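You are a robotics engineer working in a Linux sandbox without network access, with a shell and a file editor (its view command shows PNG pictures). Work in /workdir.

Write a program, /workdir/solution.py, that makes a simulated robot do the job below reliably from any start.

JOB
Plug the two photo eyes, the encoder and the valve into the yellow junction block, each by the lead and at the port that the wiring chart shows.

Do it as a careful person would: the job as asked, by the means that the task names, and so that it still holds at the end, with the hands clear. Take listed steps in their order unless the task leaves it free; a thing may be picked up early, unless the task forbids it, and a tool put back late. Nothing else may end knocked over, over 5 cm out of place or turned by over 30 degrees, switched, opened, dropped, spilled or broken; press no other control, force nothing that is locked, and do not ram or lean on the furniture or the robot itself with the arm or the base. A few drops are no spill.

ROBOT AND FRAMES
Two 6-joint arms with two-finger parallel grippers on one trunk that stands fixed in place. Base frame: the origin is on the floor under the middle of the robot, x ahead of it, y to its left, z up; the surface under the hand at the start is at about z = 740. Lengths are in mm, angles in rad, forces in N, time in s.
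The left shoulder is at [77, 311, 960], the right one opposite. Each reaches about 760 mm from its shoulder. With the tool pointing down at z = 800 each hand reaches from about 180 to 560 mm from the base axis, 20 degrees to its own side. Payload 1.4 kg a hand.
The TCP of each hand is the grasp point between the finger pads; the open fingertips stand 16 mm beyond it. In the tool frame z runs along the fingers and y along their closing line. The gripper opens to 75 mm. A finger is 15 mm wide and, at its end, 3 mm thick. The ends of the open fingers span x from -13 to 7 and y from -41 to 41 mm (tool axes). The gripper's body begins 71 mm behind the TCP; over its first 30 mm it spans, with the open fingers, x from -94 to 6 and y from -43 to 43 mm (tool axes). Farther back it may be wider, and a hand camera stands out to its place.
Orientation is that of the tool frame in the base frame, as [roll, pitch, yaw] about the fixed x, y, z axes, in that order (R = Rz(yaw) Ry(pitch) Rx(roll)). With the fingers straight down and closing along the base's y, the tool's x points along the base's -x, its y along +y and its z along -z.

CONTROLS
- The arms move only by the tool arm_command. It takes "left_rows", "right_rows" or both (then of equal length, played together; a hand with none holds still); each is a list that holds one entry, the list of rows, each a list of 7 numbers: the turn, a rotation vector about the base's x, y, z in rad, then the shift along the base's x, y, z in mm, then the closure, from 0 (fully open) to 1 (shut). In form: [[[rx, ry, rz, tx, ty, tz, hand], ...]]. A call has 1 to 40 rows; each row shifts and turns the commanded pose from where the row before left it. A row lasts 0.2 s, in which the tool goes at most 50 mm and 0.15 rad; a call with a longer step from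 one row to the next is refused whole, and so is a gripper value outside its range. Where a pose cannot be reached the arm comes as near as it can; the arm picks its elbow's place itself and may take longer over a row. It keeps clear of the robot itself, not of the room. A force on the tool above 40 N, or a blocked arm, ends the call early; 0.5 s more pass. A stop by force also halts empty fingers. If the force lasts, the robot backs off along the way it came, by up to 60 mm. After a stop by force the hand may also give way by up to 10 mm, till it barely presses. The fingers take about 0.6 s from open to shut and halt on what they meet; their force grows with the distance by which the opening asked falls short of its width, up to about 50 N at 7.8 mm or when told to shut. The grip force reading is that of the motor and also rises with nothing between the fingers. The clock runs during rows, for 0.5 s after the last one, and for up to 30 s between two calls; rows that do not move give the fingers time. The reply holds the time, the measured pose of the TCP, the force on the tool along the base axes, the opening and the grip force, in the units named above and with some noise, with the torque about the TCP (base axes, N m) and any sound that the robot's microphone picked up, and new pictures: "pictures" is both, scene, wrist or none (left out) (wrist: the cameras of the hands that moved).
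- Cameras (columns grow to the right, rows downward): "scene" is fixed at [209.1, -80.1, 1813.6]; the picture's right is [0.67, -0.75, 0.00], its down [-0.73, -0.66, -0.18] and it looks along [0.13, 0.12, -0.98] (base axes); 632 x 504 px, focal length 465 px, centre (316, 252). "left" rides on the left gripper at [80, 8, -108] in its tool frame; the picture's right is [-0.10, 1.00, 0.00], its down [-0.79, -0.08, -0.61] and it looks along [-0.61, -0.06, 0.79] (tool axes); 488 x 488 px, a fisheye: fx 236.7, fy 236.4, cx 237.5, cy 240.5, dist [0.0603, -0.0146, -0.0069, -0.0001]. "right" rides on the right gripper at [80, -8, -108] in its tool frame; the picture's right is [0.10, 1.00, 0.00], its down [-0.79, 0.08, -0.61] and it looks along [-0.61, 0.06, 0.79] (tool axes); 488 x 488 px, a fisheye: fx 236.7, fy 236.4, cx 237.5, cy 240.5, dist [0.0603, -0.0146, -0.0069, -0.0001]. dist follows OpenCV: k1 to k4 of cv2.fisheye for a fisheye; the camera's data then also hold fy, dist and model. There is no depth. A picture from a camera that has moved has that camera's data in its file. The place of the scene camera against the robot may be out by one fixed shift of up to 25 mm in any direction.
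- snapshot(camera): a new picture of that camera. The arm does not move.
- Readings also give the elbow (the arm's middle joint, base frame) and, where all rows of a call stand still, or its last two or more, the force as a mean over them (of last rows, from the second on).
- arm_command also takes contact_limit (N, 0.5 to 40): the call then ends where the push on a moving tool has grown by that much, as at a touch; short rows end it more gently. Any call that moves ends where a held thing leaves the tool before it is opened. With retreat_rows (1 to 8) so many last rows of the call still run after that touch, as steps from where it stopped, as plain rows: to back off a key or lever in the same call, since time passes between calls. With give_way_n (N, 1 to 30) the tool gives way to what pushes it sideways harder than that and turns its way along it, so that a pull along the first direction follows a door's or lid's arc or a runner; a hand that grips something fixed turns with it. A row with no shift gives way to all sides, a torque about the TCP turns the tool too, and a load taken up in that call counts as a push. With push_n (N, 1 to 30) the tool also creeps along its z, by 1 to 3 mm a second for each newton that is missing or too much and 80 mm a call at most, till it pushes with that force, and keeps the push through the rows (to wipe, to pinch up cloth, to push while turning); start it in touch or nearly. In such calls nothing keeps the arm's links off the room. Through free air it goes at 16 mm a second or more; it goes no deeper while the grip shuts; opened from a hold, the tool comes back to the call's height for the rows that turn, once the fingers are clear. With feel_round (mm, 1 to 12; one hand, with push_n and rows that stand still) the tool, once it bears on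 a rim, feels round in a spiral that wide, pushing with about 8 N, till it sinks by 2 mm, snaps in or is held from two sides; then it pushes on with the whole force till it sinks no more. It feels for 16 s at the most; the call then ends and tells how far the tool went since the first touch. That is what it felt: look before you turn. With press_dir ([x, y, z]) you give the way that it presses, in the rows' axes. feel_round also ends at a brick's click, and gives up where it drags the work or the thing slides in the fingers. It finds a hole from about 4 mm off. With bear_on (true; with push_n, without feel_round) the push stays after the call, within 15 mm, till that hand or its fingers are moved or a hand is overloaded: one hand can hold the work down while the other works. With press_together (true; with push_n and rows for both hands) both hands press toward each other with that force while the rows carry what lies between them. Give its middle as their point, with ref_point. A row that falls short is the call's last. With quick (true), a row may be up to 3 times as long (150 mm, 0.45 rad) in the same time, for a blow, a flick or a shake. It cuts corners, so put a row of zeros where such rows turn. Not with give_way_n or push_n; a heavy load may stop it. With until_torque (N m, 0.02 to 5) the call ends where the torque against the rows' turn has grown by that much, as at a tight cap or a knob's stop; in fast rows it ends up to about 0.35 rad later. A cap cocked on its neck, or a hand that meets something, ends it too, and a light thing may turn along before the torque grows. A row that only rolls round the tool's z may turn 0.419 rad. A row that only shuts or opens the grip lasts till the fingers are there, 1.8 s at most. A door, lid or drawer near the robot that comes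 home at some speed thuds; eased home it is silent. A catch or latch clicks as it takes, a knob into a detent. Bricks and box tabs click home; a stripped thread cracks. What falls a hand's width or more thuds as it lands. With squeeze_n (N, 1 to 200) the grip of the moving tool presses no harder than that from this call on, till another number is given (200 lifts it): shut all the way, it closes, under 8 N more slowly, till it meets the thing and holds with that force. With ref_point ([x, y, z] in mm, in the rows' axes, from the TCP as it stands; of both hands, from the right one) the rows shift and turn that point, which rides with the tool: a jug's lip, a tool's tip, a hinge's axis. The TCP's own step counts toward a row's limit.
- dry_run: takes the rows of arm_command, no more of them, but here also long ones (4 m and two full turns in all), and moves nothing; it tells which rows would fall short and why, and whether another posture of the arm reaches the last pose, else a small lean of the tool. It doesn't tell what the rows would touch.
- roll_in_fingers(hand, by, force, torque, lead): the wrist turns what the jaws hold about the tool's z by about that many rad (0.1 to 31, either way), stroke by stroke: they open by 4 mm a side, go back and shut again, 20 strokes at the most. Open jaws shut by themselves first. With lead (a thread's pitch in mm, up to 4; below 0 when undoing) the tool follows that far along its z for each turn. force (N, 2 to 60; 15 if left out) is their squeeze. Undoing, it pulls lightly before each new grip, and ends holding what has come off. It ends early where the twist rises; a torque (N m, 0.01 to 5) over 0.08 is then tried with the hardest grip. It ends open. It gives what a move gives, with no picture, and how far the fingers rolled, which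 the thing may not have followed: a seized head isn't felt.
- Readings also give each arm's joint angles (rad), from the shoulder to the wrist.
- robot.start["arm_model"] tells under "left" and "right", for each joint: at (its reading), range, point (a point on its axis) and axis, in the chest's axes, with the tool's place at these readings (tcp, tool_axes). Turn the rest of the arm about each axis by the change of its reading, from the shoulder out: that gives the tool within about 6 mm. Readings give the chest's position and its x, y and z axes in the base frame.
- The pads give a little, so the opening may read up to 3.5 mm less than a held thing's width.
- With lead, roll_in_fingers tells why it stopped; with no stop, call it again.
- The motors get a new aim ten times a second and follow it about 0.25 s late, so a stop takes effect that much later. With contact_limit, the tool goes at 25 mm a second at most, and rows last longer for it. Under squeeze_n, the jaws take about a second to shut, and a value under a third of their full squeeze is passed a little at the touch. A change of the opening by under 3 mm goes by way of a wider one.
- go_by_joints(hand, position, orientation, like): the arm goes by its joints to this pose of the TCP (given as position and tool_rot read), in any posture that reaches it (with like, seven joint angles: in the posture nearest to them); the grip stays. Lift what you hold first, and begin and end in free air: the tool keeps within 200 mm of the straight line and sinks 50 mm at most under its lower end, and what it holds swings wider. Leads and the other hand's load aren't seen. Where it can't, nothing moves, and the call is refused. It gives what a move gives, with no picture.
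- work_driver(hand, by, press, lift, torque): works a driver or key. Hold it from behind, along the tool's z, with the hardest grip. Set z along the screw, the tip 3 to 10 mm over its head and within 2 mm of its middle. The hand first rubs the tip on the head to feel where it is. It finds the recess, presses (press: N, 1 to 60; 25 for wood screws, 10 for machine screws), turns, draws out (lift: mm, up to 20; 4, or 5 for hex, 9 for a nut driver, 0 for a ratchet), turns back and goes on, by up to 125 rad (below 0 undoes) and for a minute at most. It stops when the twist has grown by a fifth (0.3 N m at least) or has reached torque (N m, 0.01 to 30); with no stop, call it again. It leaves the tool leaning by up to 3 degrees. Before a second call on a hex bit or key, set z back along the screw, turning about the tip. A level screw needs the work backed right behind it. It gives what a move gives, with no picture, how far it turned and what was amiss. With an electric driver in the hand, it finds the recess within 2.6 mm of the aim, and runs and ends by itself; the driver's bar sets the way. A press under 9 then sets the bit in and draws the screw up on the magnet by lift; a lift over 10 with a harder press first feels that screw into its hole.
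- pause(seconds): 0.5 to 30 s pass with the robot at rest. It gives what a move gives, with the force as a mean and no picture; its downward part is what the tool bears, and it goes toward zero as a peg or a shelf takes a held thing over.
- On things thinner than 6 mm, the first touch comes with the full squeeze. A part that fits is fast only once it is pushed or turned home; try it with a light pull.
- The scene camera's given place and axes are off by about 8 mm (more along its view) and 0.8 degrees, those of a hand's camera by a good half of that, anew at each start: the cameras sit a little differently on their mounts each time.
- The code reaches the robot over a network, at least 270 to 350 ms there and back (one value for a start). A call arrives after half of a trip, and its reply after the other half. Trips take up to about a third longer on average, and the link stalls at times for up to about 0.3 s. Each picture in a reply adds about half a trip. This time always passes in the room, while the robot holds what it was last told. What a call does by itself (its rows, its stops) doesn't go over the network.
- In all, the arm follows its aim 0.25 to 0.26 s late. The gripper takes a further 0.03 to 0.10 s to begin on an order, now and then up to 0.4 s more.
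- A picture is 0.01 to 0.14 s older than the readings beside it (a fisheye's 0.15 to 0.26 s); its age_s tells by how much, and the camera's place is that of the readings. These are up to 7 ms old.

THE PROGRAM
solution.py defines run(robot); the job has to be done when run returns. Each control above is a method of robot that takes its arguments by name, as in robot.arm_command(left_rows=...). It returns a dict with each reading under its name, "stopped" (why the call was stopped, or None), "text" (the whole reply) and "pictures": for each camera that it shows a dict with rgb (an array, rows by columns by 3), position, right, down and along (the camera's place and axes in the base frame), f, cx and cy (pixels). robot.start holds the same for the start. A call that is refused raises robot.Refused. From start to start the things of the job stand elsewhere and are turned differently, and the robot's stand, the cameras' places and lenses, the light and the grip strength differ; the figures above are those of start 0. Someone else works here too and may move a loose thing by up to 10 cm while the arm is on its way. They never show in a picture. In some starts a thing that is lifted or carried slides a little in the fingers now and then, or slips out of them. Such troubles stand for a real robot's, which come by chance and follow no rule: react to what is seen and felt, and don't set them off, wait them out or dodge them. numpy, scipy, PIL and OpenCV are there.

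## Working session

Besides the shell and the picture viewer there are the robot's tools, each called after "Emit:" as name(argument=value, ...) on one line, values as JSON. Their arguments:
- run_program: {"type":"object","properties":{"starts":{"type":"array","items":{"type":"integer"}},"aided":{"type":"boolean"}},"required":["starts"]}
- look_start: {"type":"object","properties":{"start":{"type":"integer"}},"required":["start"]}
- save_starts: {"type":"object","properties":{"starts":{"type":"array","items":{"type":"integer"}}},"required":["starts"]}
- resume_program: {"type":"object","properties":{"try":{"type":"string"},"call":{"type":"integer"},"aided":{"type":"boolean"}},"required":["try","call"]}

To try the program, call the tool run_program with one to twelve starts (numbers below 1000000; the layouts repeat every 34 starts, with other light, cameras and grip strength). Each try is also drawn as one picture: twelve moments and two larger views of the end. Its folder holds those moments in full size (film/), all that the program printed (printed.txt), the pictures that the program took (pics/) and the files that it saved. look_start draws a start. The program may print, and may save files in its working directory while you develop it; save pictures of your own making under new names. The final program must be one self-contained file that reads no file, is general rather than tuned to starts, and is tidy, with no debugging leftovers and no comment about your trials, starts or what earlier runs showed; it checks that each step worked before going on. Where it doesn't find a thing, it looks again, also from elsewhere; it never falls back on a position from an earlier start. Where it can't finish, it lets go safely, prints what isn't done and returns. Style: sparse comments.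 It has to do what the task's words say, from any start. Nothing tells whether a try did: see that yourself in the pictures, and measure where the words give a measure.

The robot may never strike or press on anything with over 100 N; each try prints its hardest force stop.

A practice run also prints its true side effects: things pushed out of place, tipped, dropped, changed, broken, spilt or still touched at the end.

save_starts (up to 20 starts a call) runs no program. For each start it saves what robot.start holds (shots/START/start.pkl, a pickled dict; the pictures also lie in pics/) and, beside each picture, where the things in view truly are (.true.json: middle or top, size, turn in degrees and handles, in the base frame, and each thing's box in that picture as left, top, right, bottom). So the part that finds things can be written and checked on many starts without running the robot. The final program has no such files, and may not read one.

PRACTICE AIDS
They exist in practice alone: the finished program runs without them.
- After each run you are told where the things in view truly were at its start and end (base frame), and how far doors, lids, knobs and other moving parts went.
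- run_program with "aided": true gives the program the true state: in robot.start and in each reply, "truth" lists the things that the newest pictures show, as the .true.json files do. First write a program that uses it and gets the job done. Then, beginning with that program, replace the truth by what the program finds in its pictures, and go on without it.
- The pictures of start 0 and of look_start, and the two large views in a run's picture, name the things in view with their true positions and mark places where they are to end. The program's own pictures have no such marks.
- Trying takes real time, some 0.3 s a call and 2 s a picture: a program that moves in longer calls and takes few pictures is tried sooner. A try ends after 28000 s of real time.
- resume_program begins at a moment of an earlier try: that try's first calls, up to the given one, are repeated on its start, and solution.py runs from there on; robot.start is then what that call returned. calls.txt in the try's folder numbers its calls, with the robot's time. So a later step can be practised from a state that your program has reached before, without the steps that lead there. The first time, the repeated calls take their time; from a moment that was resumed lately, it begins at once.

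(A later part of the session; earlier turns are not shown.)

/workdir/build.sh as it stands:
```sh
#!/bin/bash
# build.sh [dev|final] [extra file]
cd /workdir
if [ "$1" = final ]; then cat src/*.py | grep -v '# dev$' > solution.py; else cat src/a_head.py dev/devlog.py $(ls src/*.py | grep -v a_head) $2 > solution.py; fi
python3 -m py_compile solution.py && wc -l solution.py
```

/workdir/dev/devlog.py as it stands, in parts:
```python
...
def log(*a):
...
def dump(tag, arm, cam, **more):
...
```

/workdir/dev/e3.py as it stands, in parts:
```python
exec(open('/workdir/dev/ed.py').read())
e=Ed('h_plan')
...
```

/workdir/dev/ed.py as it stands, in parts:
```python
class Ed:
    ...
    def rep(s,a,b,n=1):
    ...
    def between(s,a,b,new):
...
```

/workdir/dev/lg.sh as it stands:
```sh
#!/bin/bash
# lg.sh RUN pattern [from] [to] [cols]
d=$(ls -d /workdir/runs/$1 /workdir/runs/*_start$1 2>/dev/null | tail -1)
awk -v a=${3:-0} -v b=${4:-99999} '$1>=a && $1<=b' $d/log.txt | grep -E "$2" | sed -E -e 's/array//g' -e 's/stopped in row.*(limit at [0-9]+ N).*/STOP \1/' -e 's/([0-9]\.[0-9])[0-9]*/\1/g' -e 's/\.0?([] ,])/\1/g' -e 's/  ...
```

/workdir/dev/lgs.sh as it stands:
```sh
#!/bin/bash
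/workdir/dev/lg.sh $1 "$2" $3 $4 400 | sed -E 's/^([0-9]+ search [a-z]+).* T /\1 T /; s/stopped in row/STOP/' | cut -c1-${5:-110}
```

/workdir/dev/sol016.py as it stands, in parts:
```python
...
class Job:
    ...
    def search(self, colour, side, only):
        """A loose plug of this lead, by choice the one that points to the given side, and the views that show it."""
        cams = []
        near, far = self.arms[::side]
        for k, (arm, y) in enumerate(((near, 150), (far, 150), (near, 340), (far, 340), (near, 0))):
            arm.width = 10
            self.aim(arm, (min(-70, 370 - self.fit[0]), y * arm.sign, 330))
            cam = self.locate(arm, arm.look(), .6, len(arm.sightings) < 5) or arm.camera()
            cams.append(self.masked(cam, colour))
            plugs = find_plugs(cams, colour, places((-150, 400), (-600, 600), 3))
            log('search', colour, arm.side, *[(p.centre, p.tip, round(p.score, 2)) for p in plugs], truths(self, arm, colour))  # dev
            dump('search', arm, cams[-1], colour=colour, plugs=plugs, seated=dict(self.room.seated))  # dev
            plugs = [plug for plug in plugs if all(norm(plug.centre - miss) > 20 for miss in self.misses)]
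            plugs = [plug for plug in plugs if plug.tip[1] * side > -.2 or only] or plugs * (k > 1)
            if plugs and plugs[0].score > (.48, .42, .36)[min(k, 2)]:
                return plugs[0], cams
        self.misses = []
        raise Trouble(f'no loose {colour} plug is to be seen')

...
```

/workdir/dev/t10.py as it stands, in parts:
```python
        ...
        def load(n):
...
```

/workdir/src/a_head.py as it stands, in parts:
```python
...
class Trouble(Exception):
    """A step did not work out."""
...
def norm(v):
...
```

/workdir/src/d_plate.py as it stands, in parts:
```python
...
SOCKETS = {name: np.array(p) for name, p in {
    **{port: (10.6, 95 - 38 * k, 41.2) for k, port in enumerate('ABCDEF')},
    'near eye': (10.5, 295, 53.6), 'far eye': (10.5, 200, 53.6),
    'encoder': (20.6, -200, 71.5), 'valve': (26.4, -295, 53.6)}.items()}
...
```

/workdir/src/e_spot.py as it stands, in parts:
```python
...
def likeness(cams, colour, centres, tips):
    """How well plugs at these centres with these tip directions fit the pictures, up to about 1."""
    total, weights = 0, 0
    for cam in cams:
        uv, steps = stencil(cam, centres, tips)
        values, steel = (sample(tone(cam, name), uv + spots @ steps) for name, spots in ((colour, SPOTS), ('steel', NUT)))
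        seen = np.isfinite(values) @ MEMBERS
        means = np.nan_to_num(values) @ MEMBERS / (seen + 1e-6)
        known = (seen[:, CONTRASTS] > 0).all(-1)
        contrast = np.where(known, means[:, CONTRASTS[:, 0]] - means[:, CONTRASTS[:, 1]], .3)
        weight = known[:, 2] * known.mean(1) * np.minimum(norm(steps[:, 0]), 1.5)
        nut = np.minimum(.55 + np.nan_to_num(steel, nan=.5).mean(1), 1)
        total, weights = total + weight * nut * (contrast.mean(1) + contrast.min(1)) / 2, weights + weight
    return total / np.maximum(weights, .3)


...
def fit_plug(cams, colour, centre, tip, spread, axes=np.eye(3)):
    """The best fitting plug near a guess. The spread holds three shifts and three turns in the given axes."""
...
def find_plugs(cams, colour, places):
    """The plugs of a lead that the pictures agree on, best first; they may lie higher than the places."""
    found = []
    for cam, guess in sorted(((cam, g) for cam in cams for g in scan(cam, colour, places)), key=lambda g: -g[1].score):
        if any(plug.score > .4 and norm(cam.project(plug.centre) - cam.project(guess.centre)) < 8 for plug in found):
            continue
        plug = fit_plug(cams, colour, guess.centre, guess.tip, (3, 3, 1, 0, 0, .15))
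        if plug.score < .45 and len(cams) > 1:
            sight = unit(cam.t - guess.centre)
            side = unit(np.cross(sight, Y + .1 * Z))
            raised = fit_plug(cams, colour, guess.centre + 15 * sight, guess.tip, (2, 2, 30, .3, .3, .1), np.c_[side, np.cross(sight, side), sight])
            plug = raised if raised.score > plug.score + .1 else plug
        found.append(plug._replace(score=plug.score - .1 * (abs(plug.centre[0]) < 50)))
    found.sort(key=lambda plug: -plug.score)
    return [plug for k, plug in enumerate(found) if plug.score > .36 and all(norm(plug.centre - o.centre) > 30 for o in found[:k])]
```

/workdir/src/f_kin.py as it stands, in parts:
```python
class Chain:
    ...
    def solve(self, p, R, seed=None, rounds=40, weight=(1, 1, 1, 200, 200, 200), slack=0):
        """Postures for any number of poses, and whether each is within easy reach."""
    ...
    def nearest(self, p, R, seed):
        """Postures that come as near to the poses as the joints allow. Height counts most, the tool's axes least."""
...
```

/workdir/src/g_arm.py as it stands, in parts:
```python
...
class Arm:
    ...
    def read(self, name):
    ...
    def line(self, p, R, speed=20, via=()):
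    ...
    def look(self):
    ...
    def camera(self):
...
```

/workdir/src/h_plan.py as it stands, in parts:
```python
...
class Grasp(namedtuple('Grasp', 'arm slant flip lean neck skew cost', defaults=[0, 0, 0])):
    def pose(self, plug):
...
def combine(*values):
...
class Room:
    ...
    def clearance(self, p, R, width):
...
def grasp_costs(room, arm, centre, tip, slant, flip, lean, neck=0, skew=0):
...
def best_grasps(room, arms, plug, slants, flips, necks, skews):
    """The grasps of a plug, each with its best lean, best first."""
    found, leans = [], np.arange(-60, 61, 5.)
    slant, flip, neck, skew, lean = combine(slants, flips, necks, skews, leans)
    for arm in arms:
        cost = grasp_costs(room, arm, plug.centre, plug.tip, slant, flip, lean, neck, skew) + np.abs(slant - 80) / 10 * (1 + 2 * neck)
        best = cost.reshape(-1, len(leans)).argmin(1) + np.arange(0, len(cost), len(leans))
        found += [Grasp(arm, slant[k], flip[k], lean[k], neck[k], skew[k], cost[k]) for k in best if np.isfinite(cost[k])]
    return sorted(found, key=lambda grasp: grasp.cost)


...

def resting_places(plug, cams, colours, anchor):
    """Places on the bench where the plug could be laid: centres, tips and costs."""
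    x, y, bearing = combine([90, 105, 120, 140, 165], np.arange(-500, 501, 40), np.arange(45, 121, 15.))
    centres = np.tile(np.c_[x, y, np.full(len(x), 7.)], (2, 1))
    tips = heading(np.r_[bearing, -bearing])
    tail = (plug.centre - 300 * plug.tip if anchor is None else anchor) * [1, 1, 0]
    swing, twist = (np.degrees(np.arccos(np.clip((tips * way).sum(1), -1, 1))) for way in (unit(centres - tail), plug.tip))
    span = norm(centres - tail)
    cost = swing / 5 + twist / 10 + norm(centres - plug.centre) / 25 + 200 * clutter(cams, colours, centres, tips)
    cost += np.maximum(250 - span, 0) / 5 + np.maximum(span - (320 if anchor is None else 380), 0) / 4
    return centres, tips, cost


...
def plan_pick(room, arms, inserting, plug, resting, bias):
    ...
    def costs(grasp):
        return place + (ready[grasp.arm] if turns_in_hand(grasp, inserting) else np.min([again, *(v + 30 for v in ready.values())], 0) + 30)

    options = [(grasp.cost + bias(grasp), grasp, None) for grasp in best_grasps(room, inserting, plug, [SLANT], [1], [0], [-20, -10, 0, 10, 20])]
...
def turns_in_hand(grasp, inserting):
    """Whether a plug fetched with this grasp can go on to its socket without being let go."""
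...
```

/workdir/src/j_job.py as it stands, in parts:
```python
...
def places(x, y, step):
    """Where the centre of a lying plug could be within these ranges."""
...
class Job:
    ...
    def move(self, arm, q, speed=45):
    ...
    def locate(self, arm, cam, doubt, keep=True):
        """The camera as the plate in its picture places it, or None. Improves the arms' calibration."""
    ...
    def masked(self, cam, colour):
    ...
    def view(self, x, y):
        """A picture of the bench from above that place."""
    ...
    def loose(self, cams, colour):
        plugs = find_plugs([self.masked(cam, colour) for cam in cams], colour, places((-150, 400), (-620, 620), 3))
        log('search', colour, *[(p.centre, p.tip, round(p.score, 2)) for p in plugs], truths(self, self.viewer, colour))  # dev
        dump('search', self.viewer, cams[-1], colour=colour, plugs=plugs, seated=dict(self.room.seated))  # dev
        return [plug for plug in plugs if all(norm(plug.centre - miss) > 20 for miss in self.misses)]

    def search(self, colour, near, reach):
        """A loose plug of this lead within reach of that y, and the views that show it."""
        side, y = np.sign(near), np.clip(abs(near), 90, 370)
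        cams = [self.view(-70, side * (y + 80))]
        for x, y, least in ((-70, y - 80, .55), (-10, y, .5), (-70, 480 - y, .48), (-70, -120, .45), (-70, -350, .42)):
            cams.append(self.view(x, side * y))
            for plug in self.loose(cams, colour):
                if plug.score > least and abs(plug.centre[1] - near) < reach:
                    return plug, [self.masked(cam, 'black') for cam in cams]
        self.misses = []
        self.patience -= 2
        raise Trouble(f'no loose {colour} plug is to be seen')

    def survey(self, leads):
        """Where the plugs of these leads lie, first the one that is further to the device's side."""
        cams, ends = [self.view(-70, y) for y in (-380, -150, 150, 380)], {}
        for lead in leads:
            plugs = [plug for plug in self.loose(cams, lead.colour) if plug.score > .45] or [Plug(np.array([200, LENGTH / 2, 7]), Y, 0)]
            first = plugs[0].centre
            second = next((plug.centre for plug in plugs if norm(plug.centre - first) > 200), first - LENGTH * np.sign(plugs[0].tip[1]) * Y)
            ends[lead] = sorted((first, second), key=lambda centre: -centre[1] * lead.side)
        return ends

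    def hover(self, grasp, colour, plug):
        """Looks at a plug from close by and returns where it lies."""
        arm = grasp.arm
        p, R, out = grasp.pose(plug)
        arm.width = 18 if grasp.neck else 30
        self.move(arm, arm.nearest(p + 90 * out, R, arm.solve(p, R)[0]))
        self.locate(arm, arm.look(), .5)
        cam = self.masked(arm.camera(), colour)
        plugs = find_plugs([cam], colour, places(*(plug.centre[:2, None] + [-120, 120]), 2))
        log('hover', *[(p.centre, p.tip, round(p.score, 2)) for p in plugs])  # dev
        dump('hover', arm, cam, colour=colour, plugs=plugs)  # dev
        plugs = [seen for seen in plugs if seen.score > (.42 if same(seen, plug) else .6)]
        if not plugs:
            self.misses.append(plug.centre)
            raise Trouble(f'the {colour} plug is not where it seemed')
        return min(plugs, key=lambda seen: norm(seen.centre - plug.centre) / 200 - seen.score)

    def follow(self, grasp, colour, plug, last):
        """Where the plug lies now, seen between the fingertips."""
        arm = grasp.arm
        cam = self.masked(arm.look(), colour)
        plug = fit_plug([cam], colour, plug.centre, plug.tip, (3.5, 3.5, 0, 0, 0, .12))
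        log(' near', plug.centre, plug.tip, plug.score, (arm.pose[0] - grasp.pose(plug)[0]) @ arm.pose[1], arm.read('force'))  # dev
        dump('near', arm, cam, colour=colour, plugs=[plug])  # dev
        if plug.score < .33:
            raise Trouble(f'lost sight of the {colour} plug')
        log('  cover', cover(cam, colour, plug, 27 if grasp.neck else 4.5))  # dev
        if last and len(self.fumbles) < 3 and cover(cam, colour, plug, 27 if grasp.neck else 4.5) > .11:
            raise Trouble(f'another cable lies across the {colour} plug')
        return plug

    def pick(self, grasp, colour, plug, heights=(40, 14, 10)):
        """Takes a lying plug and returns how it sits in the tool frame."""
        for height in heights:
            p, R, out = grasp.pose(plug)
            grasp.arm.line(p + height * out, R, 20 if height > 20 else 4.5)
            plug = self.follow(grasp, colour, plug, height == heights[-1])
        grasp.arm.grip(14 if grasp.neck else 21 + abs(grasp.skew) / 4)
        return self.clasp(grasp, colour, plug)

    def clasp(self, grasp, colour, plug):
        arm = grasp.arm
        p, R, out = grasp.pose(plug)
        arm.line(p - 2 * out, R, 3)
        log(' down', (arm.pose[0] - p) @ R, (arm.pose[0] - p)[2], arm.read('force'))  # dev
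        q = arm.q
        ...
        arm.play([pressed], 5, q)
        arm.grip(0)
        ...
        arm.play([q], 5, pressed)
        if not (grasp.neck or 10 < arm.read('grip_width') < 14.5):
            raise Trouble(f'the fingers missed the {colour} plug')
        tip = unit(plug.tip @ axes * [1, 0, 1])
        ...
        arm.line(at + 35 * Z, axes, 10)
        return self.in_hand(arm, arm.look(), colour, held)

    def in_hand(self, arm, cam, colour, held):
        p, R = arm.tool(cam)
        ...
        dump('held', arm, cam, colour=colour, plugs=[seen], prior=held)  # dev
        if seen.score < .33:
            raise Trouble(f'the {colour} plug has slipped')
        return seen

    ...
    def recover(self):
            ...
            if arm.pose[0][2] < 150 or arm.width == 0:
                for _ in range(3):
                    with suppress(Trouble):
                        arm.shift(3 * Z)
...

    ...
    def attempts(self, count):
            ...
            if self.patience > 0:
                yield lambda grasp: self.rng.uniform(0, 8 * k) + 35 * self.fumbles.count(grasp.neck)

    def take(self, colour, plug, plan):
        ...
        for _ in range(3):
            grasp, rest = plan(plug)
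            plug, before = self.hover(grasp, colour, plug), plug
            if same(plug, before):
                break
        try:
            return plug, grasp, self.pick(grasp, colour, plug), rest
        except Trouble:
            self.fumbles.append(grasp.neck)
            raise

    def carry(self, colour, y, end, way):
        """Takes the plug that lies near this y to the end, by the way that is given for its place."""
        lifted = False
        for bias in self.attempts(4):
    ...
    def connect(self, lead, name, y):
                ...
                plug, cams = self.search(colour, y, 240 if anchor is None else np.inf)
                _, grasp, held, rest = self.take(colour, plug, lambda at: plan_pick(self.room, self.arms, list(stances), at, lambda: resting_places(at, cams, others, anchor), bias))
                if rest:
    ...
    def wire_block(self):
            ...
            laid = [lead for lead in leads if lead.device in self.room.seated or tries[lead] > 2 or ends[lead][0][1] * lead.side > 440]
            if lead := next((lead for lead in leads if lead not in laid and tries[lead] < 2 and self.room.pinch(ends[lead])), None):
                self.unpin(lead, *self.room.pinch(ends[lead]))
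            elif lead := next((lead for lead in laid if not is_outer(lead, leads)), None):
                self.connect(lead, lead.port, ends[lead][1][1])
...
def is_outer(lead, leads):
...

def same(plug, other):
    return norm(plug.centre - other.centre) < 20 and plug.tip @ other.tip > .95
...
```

```bash
cd /workdir; cat > dev/t61.py <<'E'
import glob,re,sys
for f in sorted(glob.glob('runs/02[4-9]_start*/log.txt')+glob.glob('runs/03*_start*/log.txt')):
    L=open(f).read().splitlines(); g=None
    for i,l in enumerate(L):
        m=re.search(r'^(\d+) \d+ plan ([\d.]+) (\w+) \[([^\]]*)\]',l)
        if m: g=[float(x) for x in m.group(4).split()]; side=m.group(3); nears=[]
        if g and re.search(r'^\d+ \d+  near',l): nears.append([float(x) for x in re.search(r'\[([^\]]*)\]',l).group(1).split()])
        if g and re.search(r'^\d+ \d+  down',l): down=re.findall(r'\[([^\]]*)\] (\S+)',l)[0]
        if g and re.search(r'^\d+ \d+  shut',l) and (g[3]==1 if len(sys.argv)<2 else g[3]==0 and abs(g[2])>=20):
            a=re.findall(r'\[([^\]]*)\] (\S+)',l)
            held=next((x for x in L[i+1:i+6] if 'held' in x),''); 
            print(f.split('/')[1],l.split()[0],side[0],'%4d%3d%4d'%tuple(g[:3]),'down',' '.join(down[0].split()),'z',down[1],'shut',' '.join(a[0][0].split()),'z',a[0][1],'w',a[1][1],'held',' '.join(held.split()[-2:]),'drift %.0f'%(sum((x-y)**2 for x,y in zip(nears[0],nears[-1]))**.5 if nears else 0))
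E
python3 dev/t61.py; echo; python3 dev/t61.py body
```

```text
024_start38 128 r  115 -1  45 down 1.31 6.46 0.67 z 3.74 shut 1.87 -1.68 2.14 z -3.11 w 0.00 held 0.11 0.00 drift 13
024_start38 157 r   88  1  55 down 2.18 -8.37 2.04 z 5.72 shut 1.28 -4.78 2.43 z 2.55 w 5.20 held 0.75 5.20 drift 2
025_start38 157 r  102  1  -5 down -2.29 -1.37 1.09 z -0.70 shut -2.89 -3.58 2.45 z -2.10 w 2.10 held 0.52 2.10 drift 1
025_start38 298 r   75  1  45 down 0.44 -10.24 0.66 z 6.87 shut -1.01 -7.32 1.9 z 3.70 w 2.90 held 0.68 2.00 drift 4
025_start38 905 l  115  1   0 down 0.35 -1.03 0.88 z -0.94 shut 0.77 -2.17 1.48 z -1.67 w 4.40 held 0.71 4.40 drift 1
025_start39 164 r   75  1  35 down 0.37 -3.64 -1.74 z 3.54 shut -3.68 -4.99 -0.02 z 2.09 w 2.50 held 0.62 2.50 drift 2
025_start39 193 r   88  1  30 down -0. -1.81 0.11 z 0.81 shut 0.11 0.35 1.41 z -1.40 w 5.70 held 0.66 5.80 drift 3
025_start39 401 r   88  1  10 down -1.38 -0.68 0.9 z -0.81 shut -0.73 0.86 2.02 z -2.16 w 5.10 held 0.63 5.10 drift 2
025_start39 430 r   75 -1   0 down 0.2 0.06 0.35 z -0.29 shut 0.12 -1.84 1.55 z -1.47 w 11.50 held 0.47 10.30 drift 3
025_start39 560 r   88  1  45 down -0.83 -3.4 2.82 z 0.40 shut -0.22 -0.14 3.77 z -2.57 w 5.40 held 0.76 5.40 drift 1
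025_start39 606 r   88  1  10 down -0.02 -0.89 1.83 z -1.64 shut -0.46 1.15 2.9 z -3.07 w 5.20 held 0.77 5.40 drift 0
025_start40 333 r   75  1  35 down 2.13 -3.29 -2.21 z 4.09 shut -0.1 -3.48 0. z 1.98 w 3.00 held 0.60 3.00 drift 0
025_start57 361 r  102 -1 -50 down -3.28 -5.11 2.69 z 2.66 shut -2.82 2.04 5.8 z -4.83 w 0.10 held 0.18 0.10 drift 18
025_start57 452 r  115 -1 -20 down -0.55 -1.69 0.41 z 0.45 shut 0.17 -0.93 1.27 z -0.83 w 0.00 held measured one drift 9
027_start23 41 l  115  1 -50 down 0.64 4.23 0.13 z 3.00 shut 1.04 0.61 2.57 z -1.31 w 4.40 held 0.69 4.40 drift 2
027_start23 369 l   63 -1 -25 down 1.67 -3.07 -2.02 z 3.61 shut 0.37 -2.38 -0.27 z 1.38 w 11.60 held 0.54 11.60 drift 3
027_start25 152 r   88  1  15 down 0.23 -2.46 -3.3 z 3.83 shut 0.58 -0.92 -1.73 z 1.92 w 5.20 held 0.61 5.20 drift 2
027_start26 42 r   88  1  45 down 0.59 -3.14 0.63 z 1.79 shut 0.68 -1.07 2.05 z -0.68 w 5.30 held 0.69 5.30 drift 1
027_start4 187 r   88  1  15 down -1.94 -0.4 -0.19 z 0.22 shut -2.38 0.51 1.01 z -1.19 w 4.70 held 0.36 4.80 drift 1
027_start4 324 r  115 -1  40 down -3.41 -0.1 -4.11 z 3.90 shut -2.09 -6.69 -1.89 z -2.32 w 0.20 held 0.09 0.20 drift 3
027_start4 353 r  115 -1  50 down -10.14 -10.4 -20.61 z 6.79 shut -9.87 -20.08 -19.15 z -1.55 w 0.00 held 0.10 0.00 drift 26
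027_start4 382 r  115 -1  55 down -3.84 -0.32 -11.16 z 6.47 shut -3.04 -9.47 -9.53 z -2.06 w 0.00 held 0.09 0.00 drift 9
027_start4 490 l   75 -1 -50 down 1.45 -5.65 0.1 z 4.51 shut 0.92 -2.32 1.35 z 1.09 w 4.70 held 0.26 4.40 drift 4
027_start4 519 l  115  1 -50 down 0.42 2.93 -0.34 z 2.33 shut 1.47 -2.03 1.37 z -2.76 w 1.90 held 0.70 2.00 drift 0
027_start4 806 r   63  1  -5 down 2.8 0.03 -1.17 z 2.31 shut 2.36 -3.07 -0.11 z 0.90 w 6.30 held 0.60 6.30 drift 1
027_start9 170 r   88 -1  35 down -0.3 2.4 -1.31 z 2.44 shut 0.09 0.3 1.48 z -1.04 w 4.60 held 0.28 4.20 drift 4

024_start0 153 r   88 -1  20 down -0.83 0.7 1.04 z -0.76 shut -1.81 -0.42 2.73 z -2.76 w 12.00 held 0.66 12.00 drift 1
024_start27 179 r  102 -1  20 down 0.75 1.38 0.58 z -0.21 shut 0.59 -2.9 2.75 z -3.63 w 12.50 held 0.38 12.50 drift 5
024_start27 252 r  102 -1  20 down -0.54 0.29 -0.38 z 0.56 shut -0.2 2.93 0.42 z 0.65 w 11.90 held 0.62 11.90 drift 1
024_start38 532 r   63  1  25 down 3.27 0.79 -5.62 z 5.55 shut 3.69 -1.65 -3.63 z 5.15 w 12.00 held 0.57 12.00 drift 2
024_start63 68 r   88  1  20 down 0.29 -0.23 -0.82 z 0.86 shut -0.78 1.84 0.63 z -1.24 w 11.80 held 0.66 11.80 drift 1
024_start63 97 r   88  1  20 down 1.53 0.8 -1.2 z 0.90 shut 1.5 3.06 0.24 z -1.22 w 12.00 held 0.54 12.00 drift 0
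024_start63 331 l   63  1  20 down 5.14 -0.46 -7.58 z 8.69 shut 7.36 -3.11 -5.46 z 8.78 w 0.00 held  drift 2
024_start63 353 l   63  1  20 down 5.18 0.35 -7.29 z 8.19 shut 7.68 -4.58 -5.23 z 9.22 w 0.00 held  drift 3
024_start63 375 l   63  1  20 down 4.01 -1.52 -6.96 z 8.06 shut 4.94 -6.05 -4.7 z 8.11 w 0.00 held  drift 5
024_start63 397 l   63  1  25 down 4.29 -4.11 -0.51 z 3.92 shut 3.72 -2.01 1.36 z 1.28 w 11.80 held 0.78 11.80 drift 6
025_start0 269 r   88 -1  20 down -0.28 1.53 -0.74 z 1.21 shut -1.5 -0.81 1.37 z -1.61 w 11.80 held 0.73 11.80 drift 1
025_start38 243 l   63  1  20 down 4.04 -0.43 -3.94 z 5.17 shut 2.69 2.1 -1.94 z 2.06 w 11.80 held 0.88 11.80 drift 0
025_start39 319 r   88  1  20 down -5.82 -16.2 -10.18 z 14.91 shut 0.09 0.44 2.52 z -2.51 w 12.40 held  drift 4
025_start39 1150 r  115  1 -20 down 0.59 0.29 1.03 z -1.01 shut 1.15 -0.42 2.55 z -2.78 w 12.00 held 0.51 12.00 drift 0
025_start39 1172 r  115  1 -20 down 0.84 -0.33 0.2 z 0.26 shut -0.21 2.06 1.27 z -1.57 w 12.30 held 0.57 12.20 drift 188
025_start40 242 l  115  1 -20 down 0.86 -6.48 -3.03 z 0.03 shut -0.01 -6.28 -2.6 z 0.07 w 11.90 held 0.73 11.50 drift 8
025_start40 280 l   63  1  20 down 2.28 -4.31 -2.09 z 4.20 shut 0.94 -1.11 0.25 z 0.57 w 12.00 held 0.85 12.00 drift 1
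025_start46 339 r   63  1  20 down 2.39 0.65 -2.08 z 2.54 shut 0.74 1.74 -0.93 z 0.50 w 12.30 held 0.72 12.30 drift 0
025_start46 353 r   63  1  20 down 2.42 -0.41 -0.61 z 1.64 shut 1.53 0.79 0.27 z 0.46 w 11.90 held 0.67 11.90 drift 0
025_start57 489 r  115 -1 -25 down -2.55 -2.26 0.55 z 1.48 shut 1.1 4.14 2.42 z -4.15 w 0.00 held  drift 4
027_start12 340 r   63  1  20 down 4.64 0.87 -1.63 z 3.05 shut 3.83 -1.49 -0.67 z 2.70 w 12.30 held 0.64 12.30 drift 4
027_start12 354 r   63  1  20 down 2.5 0.57 -0.67 z 1.73 shut 2.09 -1.81 0.59 z 0.42 w 12.00 held 0.67 12.00 drift 4
027_start2 261 r  115 -1  25 down -1.6 0.5 0.12 z 0.72 shut -0.54 -1.91 1.25 z -1.63 w 11.60 held 0.56 11.60 drift 3
027_start23 300 r   88 -1  20 down 0.67 0.34 0.5 z -0.33 shut 0.95 -0.98 2.02 z -2.20 w 12.20 held 0.71 12.20 drift 1
027_start26 296 r   88 -1  20 down 0.65 0.85 0.32 z 0.01 shut 0.04 -1.76 1.71 z -2.21 w 12.20 held 0.66 12.20 drift 1
027_start30 658 r   75  1  20 down 5.95 -0.13 -4.55 z 5.63 shut 3.46 2.02 -3.08 z 2.95 w 0.20 held  drift 19
027_start4 79 l   63  1  20 down 3.26 -0.35 -2.85 z 3.90 shut 1.93 1.92 -1.07 z 1.06 w 11.90 held 0.82 11.90 drift 1
027_start4 269 l   63  1  20 down 4.65 0.01 -3.05 z 4.53 shut 3.18 2. -1.25 z 1.71 w 11.80 held 0.85 11.80 drift 0
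027_start7 276 r   88  1  20 down 0.65 0.95 -1.17 z 0.79 shut 0.29 1.96 0.55 z -1.17 w 12.00 held 0.73 12.00 drift 1
027_start9 129 r   88  1  20 down -0.05 -1.2 -1.79 z 2.09 shut 0.94 0.58 0.04 z -0.21 w 11.70 held 0.60 11.70 drift 1
027_start9 199 r  115  1  30 down -0.22 -1.51 -2.19 z 2.55 shut 0.58 0.66 -0.04 z -0.51 w 11.80 held 0.61 11.80 drift 3
027_start9 237 r   63  1 -25 down 3.69 2.56 -2.53 z 4.65 shut 2.53 0.24 -0.64 z 1.66 w 12.40 held 0.80 12.10 drift 1
027_start9 341 l  102 -1 -20 down -0.67 1.17 -1.62 z 1.22 shut 0.07 3.35 0.54 z -1.66 w 11.70 held 0.67 11.70 drift 5
```

```bash
cd /workdir; python3 dev/v.py 027_start4 3 1 219 221 225 230 233 243; dev/lgs.sh 027_start4 'cover|seated|###|!!' 200 920 90 | grep -v 'cover 0' | head -70; grep -l 'heard: pop' runs/027*/log.txt
```

```text
200 ### black carried
234 !! heard: pop
242 ### orange carried
292 !! heard: snap
296 ### orange C in
328 ### the purple plug has slipped
357 ### the purple plug has slipped
386 ### the purple plug has slipped
398 ### the plug is out of reach
414 ### the plug is out of reach
420 ### the plug is out of reach
424 ### the plug is out of reach
430 ### the plug is out of reach
446 ### the plug is out of reach
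452 ### the plug is out of reach
458 ### the plug is out of reach
464 ### the plug is out of reach
494 ### the purple plug has slipped
529 ### purple fetched
556 ### purple fetched
583 ### purple fetched
610 ### purple fetched
647 ### purple fetched
674 ### purple fetched
736 !! heard: snap
740 ### purple F in
764 ### no loose black plug is to be seen
772 ### the black plug is not where it seemed
788 ### no loose black plug is to be seen
816 ### black fetched
851 !! heard: snap
855 ### black D in
857 seated F [-0 0 15.2] 0.8
859 seated D [-0 0 15.9] 0.7
863 seated C [-0.2 -0 15.1] 0.7
866 seated A [-0 0.2 8.3] 0.1
868 seated A [-0 0.2 6.1] 0.1
870 seated A [-0 -0 12.1] 0.1
872 seated A [-0 -0.1 13.6] 0.1
872 ### A is empty
900 ### CAP
runs/027_start4/log.txt
```

View /workdir/view/a.png

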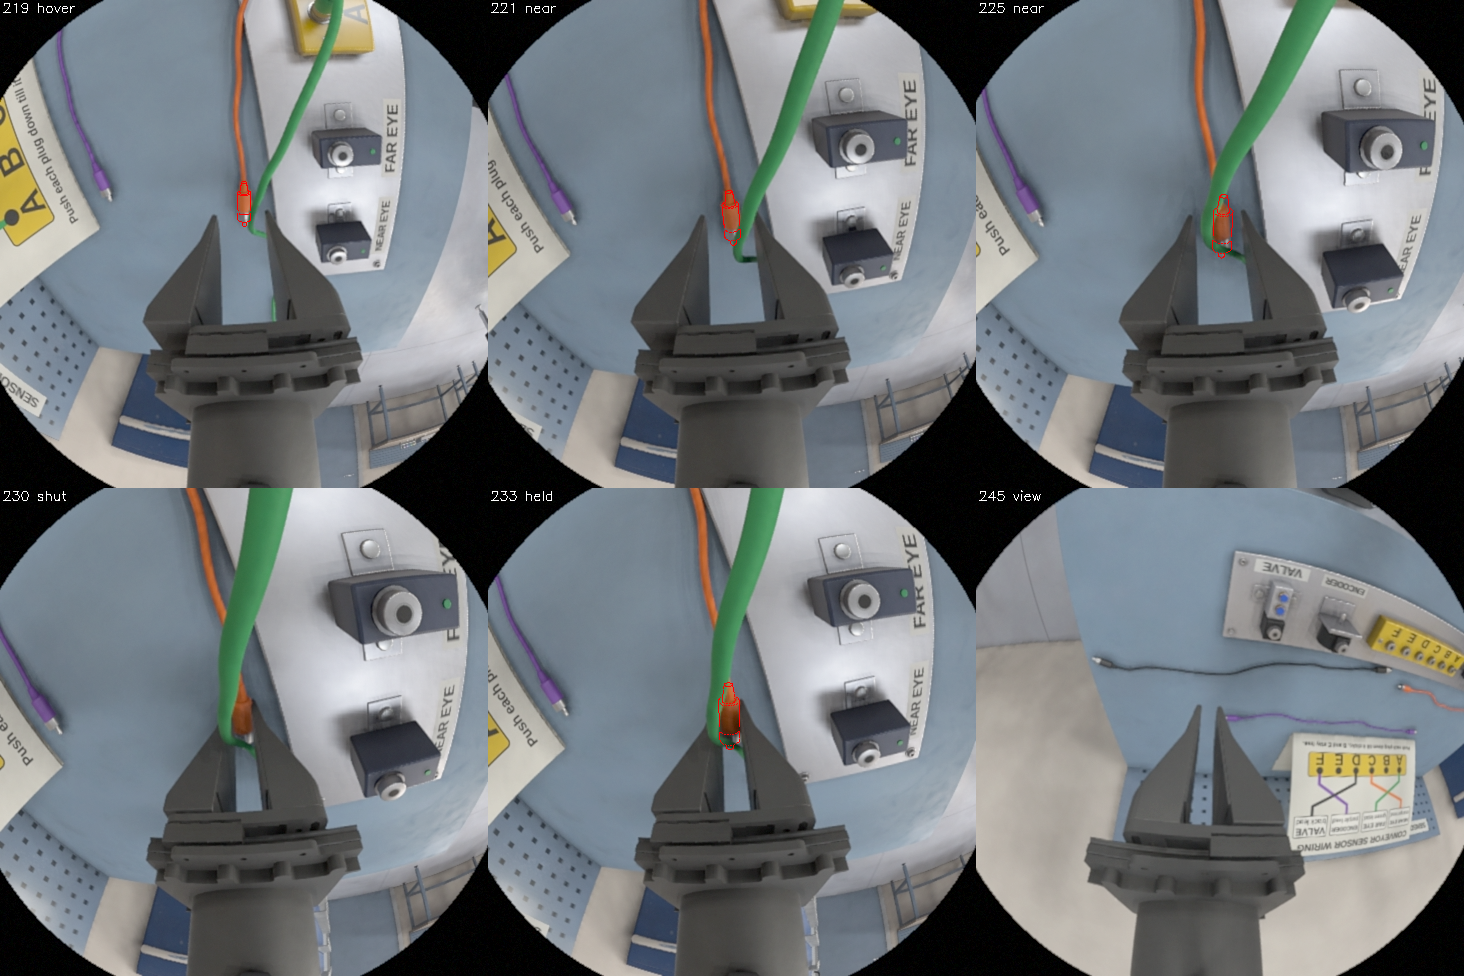

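```bash
cd /workdir; cat > /tmp/e1.py <<'E'
exec(open('dev/ed.py').read())
e=Ed('e_spot')
e.rep("nut = np.minimum(.55 + np.nan_to_num(steel, nan=.5).mean(1), 1)\n        total, weights = total + weight * nut * (contrast.mean(1) + contrast.min(1)) / 2, weights + weight",
"nut = np.minimum(.4 + np.nan_to_num(steel, nan=.5).mean(1), 1)\n        worst = np.minimum(contrast[:, :2].mean(1), contrast[:, 2:].min(1))\n        total, weights = total + weight * nut * (contrast.mean(1) + worst) / 2, weights + weight")
e.rep("        found.append(plug._replace(score=plug.score - .1 * (abs(plug.centre[0]) < 50)))",
"        x, y, z = np.abs(plug.centre)\n        found.append(plug._replace(score=plug.score - .1 * (x < 50) - .15 * (62 < x < 70.5 and y < 359 and z < 10)))")
e=Ed('h_plan')
e.rep("""        cost = grasp_costs(room, arm, plug.centre, plug.tip, slant, flip, lean, neck, skew) + np.abs(slant - 80) / 10 * (1 + 2 * neck)
""","""        cost = grasp_costs(room, arm, plug.centre, plug.tip, slant, flip, lean, neck, skew) + awkward
""")
e.rep("""    slant, flip, neck, skew, lean = combine(slants, flips, necks, skews, leans)
""","""    slant, flip, neck, skew, lean = combine(slants, flips, necks, skews, leans)
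    end_on = (flip < 0) * (10 * neck + np.maximum(slant - 90, 0) * (.4 + 5 * neck))
    awkward = np.abs(slant - 80) / 10 * (1 + 2 * neck) + end_on
""")
E
cat dev/ed.py; python3 /tmp/e1.py; cat dev/t42.py | head -30; python3 -c "
import pickle; L=pickle.load(open('dev/layouts.pkl','rb')); print(type(L)); k=list(L)[4] if isinstance(L,dict) else 4; print(k,L[k])"
```

```text
class Ed:
    def __init__(s,name): s.p='/workdir/src/'+name+'.py'; s.s=open(s.p).read()
    def rep(s,a,b,n=1):
        assert s.s.count(a)>=1 and (n==0 or s.s.count(a)==n), (s.s.count(a),a)
        s.s=s.s.replace(a,b); s.save()
    def between(s,a,b,new):
        i=s.s.index(a); j=s.s.index(b,i) if b else len(s.s); s.s=s.s[:i]+new+s.s[j:]; s.save()
    def save(s): open(s.p,'w').write(s.s)
exec(open('/workdir/dev/lib3.py').read())
L=pickle.load(open('/workdir/dev/layouts.pkl','rb')); st,_=layout(0); room=Room()
def mk(plate,d4):
    o=np.array([*plate,740.]); arms=[Arm(Fake(st),s,o) for s in ('left','right')]
    for a in arms: a.true=a.chain.corrected(np.radians([0,0,0,d4,0,0]),np.eye(3),o)
    return arms,o
if sys.argv[0].endswith('t42.py'):
  for n,l in L.items():
    for k,c in enumerate(sorted(l['plugs']['purple'],key=lambda p:p[1])):
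        if c[0]<(715 if k==0 else 750): continue
        row=[]
        for d4 in (-4,0,4.8):
            arms,o=mk(l['plate'],d4)
            g=best_grasps(room,arms,Plug(c-o,heading(-90. if k==0 else 90.),1),SLANTS,[1,-1],[0,1],[0])
            row.append('%d/%d/%d/%d c%d'%(*g[0][1:5],g[0].cost) if g else '-')
        print(n,c[:2],row)
<class 'dict'>
4 {'plate': array([ 486.73246494, -100.26935686]), 'plugs': {'orange': [array([619., 289., 747.]), array([ 703., -220.,  747.])], 'green': [array([588.,  89., 747.]), array([ 669., -416.,  747.])], 'purple': [array([736., 100., 747.]), array([ 749., -420.,  747.])], 'black': [array([703., 204., 747.]), array([ 630., -310.,  746.])]}, 'things': [{'name': 'orange lead', 'centre': [644.0, 30.0, 744.0], 'corners': [[693.0, -199.0, 746.0], [693.0, -199.0, 746.0], [621.0, 266.0, 747.0], [621.0, 266.0, 747.0]], 'top_z': 749.0, 'box': [41, 291, 113, 321]}, {'name': 'orange plug', 'centre': [619.0, 289.0, 747.0], 'size': [14.0, 14.0, 50.0], 'yaw': -173.0, 'tilt': 90, 'foot_top_z': [738.0, 755.0]}, {'name': 'orange plug', 'centre': [703.0, -220.0, 747.0], 'size': [14.0, 14.0, 50.0], 'yaw': 24.0, 'tilt': 90, 'foot_top_z': [737.0, 756.0], 'box': [38, 308, 45, 315]}, {'name': 'green lead', 'centre': [636.0, -163.0, 743.0], 'corners': [[672.0, -393.0, 747.0], [672.0, -393.0, 747.0], [591.0, 66.0, 747.0], [591.0, 66.0, 747.0]], 'top_z': 747.0, 'box': [4, 280, 96, 319]}, {'name': 'green plug', 'centre': [588.0, 89.0, 747.0], 'size': [14.0, 14.0, 50.0], 'yaw': 7.0, 'tilt': 90, 'foot_top_z': [740.0, 754.0], 'box': [93, 286, 110, 294]}, {'name': 'green plug', 'centre': [669.0, -416.0, 747.0], 'size': [14.0, 14.0, 50.0], 'yaw': -7.0, 'tilt': 90, 'foot_top_z': [740.0, 754.0], 'box': [-1, 298, 8, 304]}, {'name': 'purple lead', 'centre': [742.0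, -160.0, 743.0], 'corners': [[748.0, -397.0, 747.0], [748.0, -397.0, 747.0], [736.0, 77.0, 747.0], [736.0, 77.0, 747.0]], 'top_z': 747.0, 'box': [17, 307, 101, 332]}, {'name': 'purple plug', 'centre': [736.0, 100.0, 747.0], 'size': [14.0, 14.0, 50.0], 'yaw': -179.0, 'tilt': 90, 'foot_top_z': [740.0, 754.0]}, {'name': 'purple plug', 'centre': [749.0, -420.0, 747.0], 'size': [14.0, 14.0, 50.0], 'yaw': 2.0, 'tilt': 90, 'foot_top_z': [740.0, 754.0], 'box': [11, 312, 19, 318]}, {'name': 'black lead', 'centre': [667.0, -53.0, 744.0], 'corners': [[633.0, -287.0, 746.0], [700.0, 182.0, 747.0], [700.0, 182.0, 747.0], [633.0, -287.0, 746.0]], 'top_z': 747.0, 'box': [17, 294, 102, 312]}, {'name': 'black plug', 'centre': [703.0, 204.0, 747.0], 'size': [14.0, 14.0, 50.0], 'yaw': 172.0, 'tilt': 90, 'foot_top_z': [738.0, 755.0]}, {'name': 'black plug', 'centre': [630.0, -310.0, 746.0], 'size': [14.0, 14.0, 50.0], 'yaw': -7.0, 'tilt': 90, 'foot_top_z': [737.0, 756.0], 'box': [8, 291, 18, 298]}]}
```

```bash
cd /workdir; export OMP_NUM_THREADS=1; (python3 dev/t42.py > /tmp/o1.txt 2>&1 &) ; python3 dev/ev2.py hover 4; sleep 20; cat /tmp/o1.txt
```

```text
[] true 20 [0.63 0.71 0.79 0.85] by plate 21 [0.   0.   0.68 0.73] false 52 [0.   0.42 0.54 0.56 0.74] miss 8 bad 13 t 12
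1 [ 748. -310.] ['88/1/50/1 c63', '88/1/45/1 c59', '88/1/45/1 c59']
4 [ 749. -420.] ['88/1/50/1 c62', '88/1/45/1 c59', '88/1/45/1 c59']
5 [ 762. -253.] ['102/1/55/1 c74', '102/1/50/1 c66', '102/1/50/1 c66']
16 [ 727. -180.] ['102/1/45/1 c66', '88/1/50/1 c62', '88/1/50/1 c62']
16 [770. 338.] ['102/1/-55/1 c75', '88/1/-50/1 c65', '88/1/-50/1 c65']
18 [ 741. -357.] ['88/1/50/1 c62', '88/1/40/1 c58', '88/1/40/1 c58']
19 [ 761. -290.] ['102/1/50/1 c70', '88/1/50/1 c62', '88/1/50/1 c62']
22 [ 749. -178.] ['115/1/50/1 c72', '102/1/50/1 c66', '102/1/50/1 c66']
23 [778. 281.] ['102/1/-55/1 c88', '102/1/-50/1 c70', '102/1/-50/1 c70']
26 [ 743. -315.] ['88/1/50/1 c62', '88/1/45/1 c59', '88/1/45/1 c59']
29 [754. 142.] ['115/1/-55/1 c84', '115/1/-50/1 c70', '115/1/-50/1 c70']
33 [ 719. -219.] ['88/1/50/1 c62', '88/1/40/1 c59', '88/1/40/1 c59']
```

```bash
cd /workdir; cat > /tmp/e2.py <<'E'
exec(open('dev/ed.py').read())
e=Ed('j_job')
e.rep("""        return [plug for plug in plugs if all(norm(plug.centre - miss) > 20 for miss in self.misses)]
""","""        return plugs
""")
e.between("    def search(self, colour","    def survey",'''    def search(self, colour, near, reach):
        """A loose plug of this lead within reach of that y, and the views that show it."""
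        def misses(plug):
            return sum(norm(plug.centre - miss) < 20 for miss in self.misses)

        side, y = np.sign(near), np.clip(abs(near), 90, 370)
        cams = [self.view(-70, side * (y + 80))]
        for x, y, least in ((-70, y - 80, .55), (-10, y, .5), (-70, 480 - y, .48), (-70, -120, .45), (-70, -350, .4)):
            cams.append(self.view(x, side * y))
            plugs = [plug for plug in self.loose(cams, colour) if plug.score > least and abs(plug.centre[1] - near) < reach]
            plug = max(plugs, key=lambda plug: plug.score - .12 * misses(plug), default=None)
            if plug and (plug.score - .12 * misses(plug) > least or len(cams) > 5):
                return plug, [self.masked(cam, 'black') for cam in cams]
        self.patience -= 2
        raise Trouble(f'no loose {colour} plug is to be seen')

''')
e.between("    def hover(self","    def follow",'''    def hover(self, grasp, colour, plug):
        """Looks at a plug from close by and returns where it lies."""
        arm = grasp.arm
        p, R, out = grasp.pose(plug)
        arm.width = 18 if grasp.neck else 30 if self.room.clearance(p, R, 30) > 12 else 21
        self.move(arm, arm.nearest(p + 90 * out, R, arm.solve(p, R)[0]))
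        self.locate(arm, arm.look(), .5)
        cam = self.masked(arm.camera(), colour)
        expected = fit_plug([cam], colour, plug.centre, plug.tip, (4, 4, 1, 0, 0, .12))
        plugs = [expected] + find_plugs([cam], colour, places(*(plug.centre[:2, None] + [-120, 120]), 2))
        log('hover', *[(p.centre, p.tip, round(p.score, 2)) for p in plugs])  # dev
        dump('hover', arm, cam, colour=colour, plugs=plugs)  # dev
        plugs = [seen for seen in plugs if seen.score > (.27 if same(seen, plug) else .6)]
        if not plugs:
            self.misses.append(plug.centre)
            raise Trouble(f'the {colour} plug is not where it seemed')
        return max(plugs, key=lambda seen: seen.score + .25 * same(seen, plug) - norm(seen.centre - plug.centre) / 400)

''')
e.rep("if plug.score < .33:\n            raise Trouble(f'lost sight","if plug.score < .2:\n            raise Trouble(f'lost sight")
e.rep("""            grasp.arm.line(p + height * out, R, 20 if height > 20 else 4.5)
""","""            grasp.arm.line(p + height * out, R, 20 if height > 20 else 4.5)
            if grasp.arm.read('force')[2] > 16:
                raise Trouble(f'something keeps the fingers from the {colour} plug')
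""")
e.rep("""        if not (grasp.neck or 10 < arm.read('grip_width') < 14.5):
""","""        if not (1 if grasp.neck else 10) < arm.read('grip_width') < 14.5:
            self.misses.append(plug.centre)
""")
e.rep("return self.in_hand(arm, arm.look(), colour, held)\n\n    def in_hand(self, arm, cam, colour, held):","return self.in_hand(arm, arm.look(), colour, held, .15 if grasp.neck else .33)\n\n    def in_hand(self, arm, cam, colour, held, least=.33):")
e.rep("        if seen.score < .33:\n            raise Trouble(f'the {colour} plug has slipped')\n        return seen","        if seen.score < least or arm.read('grip_width') < 1:\n            raise Trouble(f'the {colour} plug has slipped')\n        return seen if seen.score > .33 else held")
e.rep("yield lambda grasp: self.rng.uniform(0, 8 * k) + 35 * self.fumbles.count(grasp.neck)","yield lambda grasp: self.rng.uniform(0, 8 * k) + sum(22 * (grasp.neck == bad.neck) + 18 * (grasp[:3] == bad[:3]) for bad in self.fumbles)")
e.between("        for _ in range(3):\n            grasp, rest = plan(plug)","    def carry",'''        grasp, rest = plan(plug)
        try:
            for _ in range(3):
                plug, before = self.hover(grasp, colour, plug), plug
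                if same(plug, before):
                    return plug, grasp, self.pick(grasp, colour, plug), rest
                grasp, rest = plan(plug)
            raise Trouble(f'the {colour} plug looks different from each side')
        except Trouble:
            self.fumbles.append(grasp)
            raise

''')
e.rep("""            elif lead := next((lead for lead in laid if not is_outer(lead, leads)), None):""",
"""            elif lead := next((lead for lead in laid if not is_outer(lead, leads) and not any(overhangs(lead, plug) for plug in unlaid)), None):""")
e.rep("""            if lead := next((lead for lead in leads if lead not in laid and tries[lead] < 2""","""            unlaid = [ends[lead][0] for lead in leads if lead not in laid]
            if lead := next((lead for lead in leads if lead not in laid and tries[lead] < 2""")
e.rep("def same(plug, other):",'''def overhangs(lead, centre):
    """Whether a lead's cable, once in the block, would hang over a plug that lies there."""
    return centre[0] < 130 and 30 < (centre - SOCKETS[lead.port])[1] * lead.side < 270


def same(plug, other):''')
e.rep("lambda: resting_places(at, cams, others, anchor)","lambda: resting_places(at, cams, others, SOCKETS[name], anchor)")
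e=Ed('h_plan')
e.rep("def resting_places(plug, cams, colours, anchor):","def resting_places(plug, cams, colours, socket, anchor):")
e.rep("    return centres, tips, cost\n","    return centres, tips, cost + (anchor is None) * np.maximum(np.abs(centres[:, 1] - socket[1]) - 130, 0) / 8\n")
e.rep("""        return place + (ready[grasp.arm] if turns_in_hand(grasp, inserting) else np.min([again, *(v + 30 for v in ready.values())], 0) + 30)
""","""        if turns_in_hand(grasp, inserting):
            return place + ready[grasp.arm]
        return place + np.min([again, *(v + 30 for v in ready.values())], 0) + 30 + 100 * (norm(centres - plug.centre) < 50)
""")
E
python3 /tmp/e2.py; ./build.sh dev; cat dev/t43.py 2>/dev/null | head -20; ls dev
```

```text
1654 solution.py
exec(open('/workdir/dev/v.py').read().split("if __name__")[0])
A=pickle.load(open('/workdir/dev/regs.pkl','rb'))
S=[]
for run in sorted(glob.glob('/workdir/runs/025_*')):
    D=dumps(run); O=[a['O'] for a in A if run.endswith(a['run'])][0]
    ch=[t for d in D[:40] for t in d['truth'] or [] if 'chart' in t['name']]
    print(run[-7:],O,ch[:1])
    for d in D:
        if d['tag']=='chart':
            cam=camof(run,d); pl,share=register(cam,PLATE,.6)
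            S.append(dict(run=run[-7:],cam=cam,reg=pl,share=share,O=O,chart=ch[0] if ch else None))
print([round(s['share'],2) for s in S])
for s in S: s['cam']=s['cam'].__dict__; s['reg']=s['reg'].__dict__
pickle.dump(S,open('/workdir/dev/charts.pkl','wb'))
arm.py
ba.pkl
ba.py
base.py
cam.py
chart_track.py
charts.pkl
cover.pkl
crop.py
crop2.py
d1.py
devlog.py
e1.py
e2.py
e3.py
e4.py
e40.py
e41.py
e42.py
e5.py
e6.py
ed.py
ev.py
ev2.py
ev_bad.txt
ev_miss.txt
kin.py
layouts.pkl
lg.sh
lgs.sh
lib.py
lib2.py
lib3.py
mkset.py
model.py
mont.py
mos.py
offs.pkl
old
plate.py
plate0.py
reg0.pkl
reg1.pkl
regs.pkl
set.pkl
show.py
sol.pkl
sol016.py
stats.py
surv.py
t1.py
t10.py
t11.py
t12.py
t13.py
t14.py
t15.py
t16.py
t17.py
t18.py
t19.py
t2.py
t20.py
t21.py
t22.py
t23.py
t24.py
t25.py
t26.py
t27.py
t28.py
t29.py
t3.py
t30.py
t31.py
t32.py
t33.py
t34.py
t35.py
t36.py
t37.py
t38.py
t39.py
t4.py
t40.py
t41.py
t42.py
t43.py
t44.py
t45.py
t46.py
t47.py
t48.py
t49.py
t5.py
t50.py
t51.py
t52.py
t53.py
t54.py
t55.py
t56.py
t57.py
t58.pkl
t58.py
t59.py
t6.py
t60.py
t61.py
t62.py
t7.py
t8.py
t9.py
top.py
track.py
v.py
vq.py
x_dry.py
x_f.py
x_g.py
x_h.py
```

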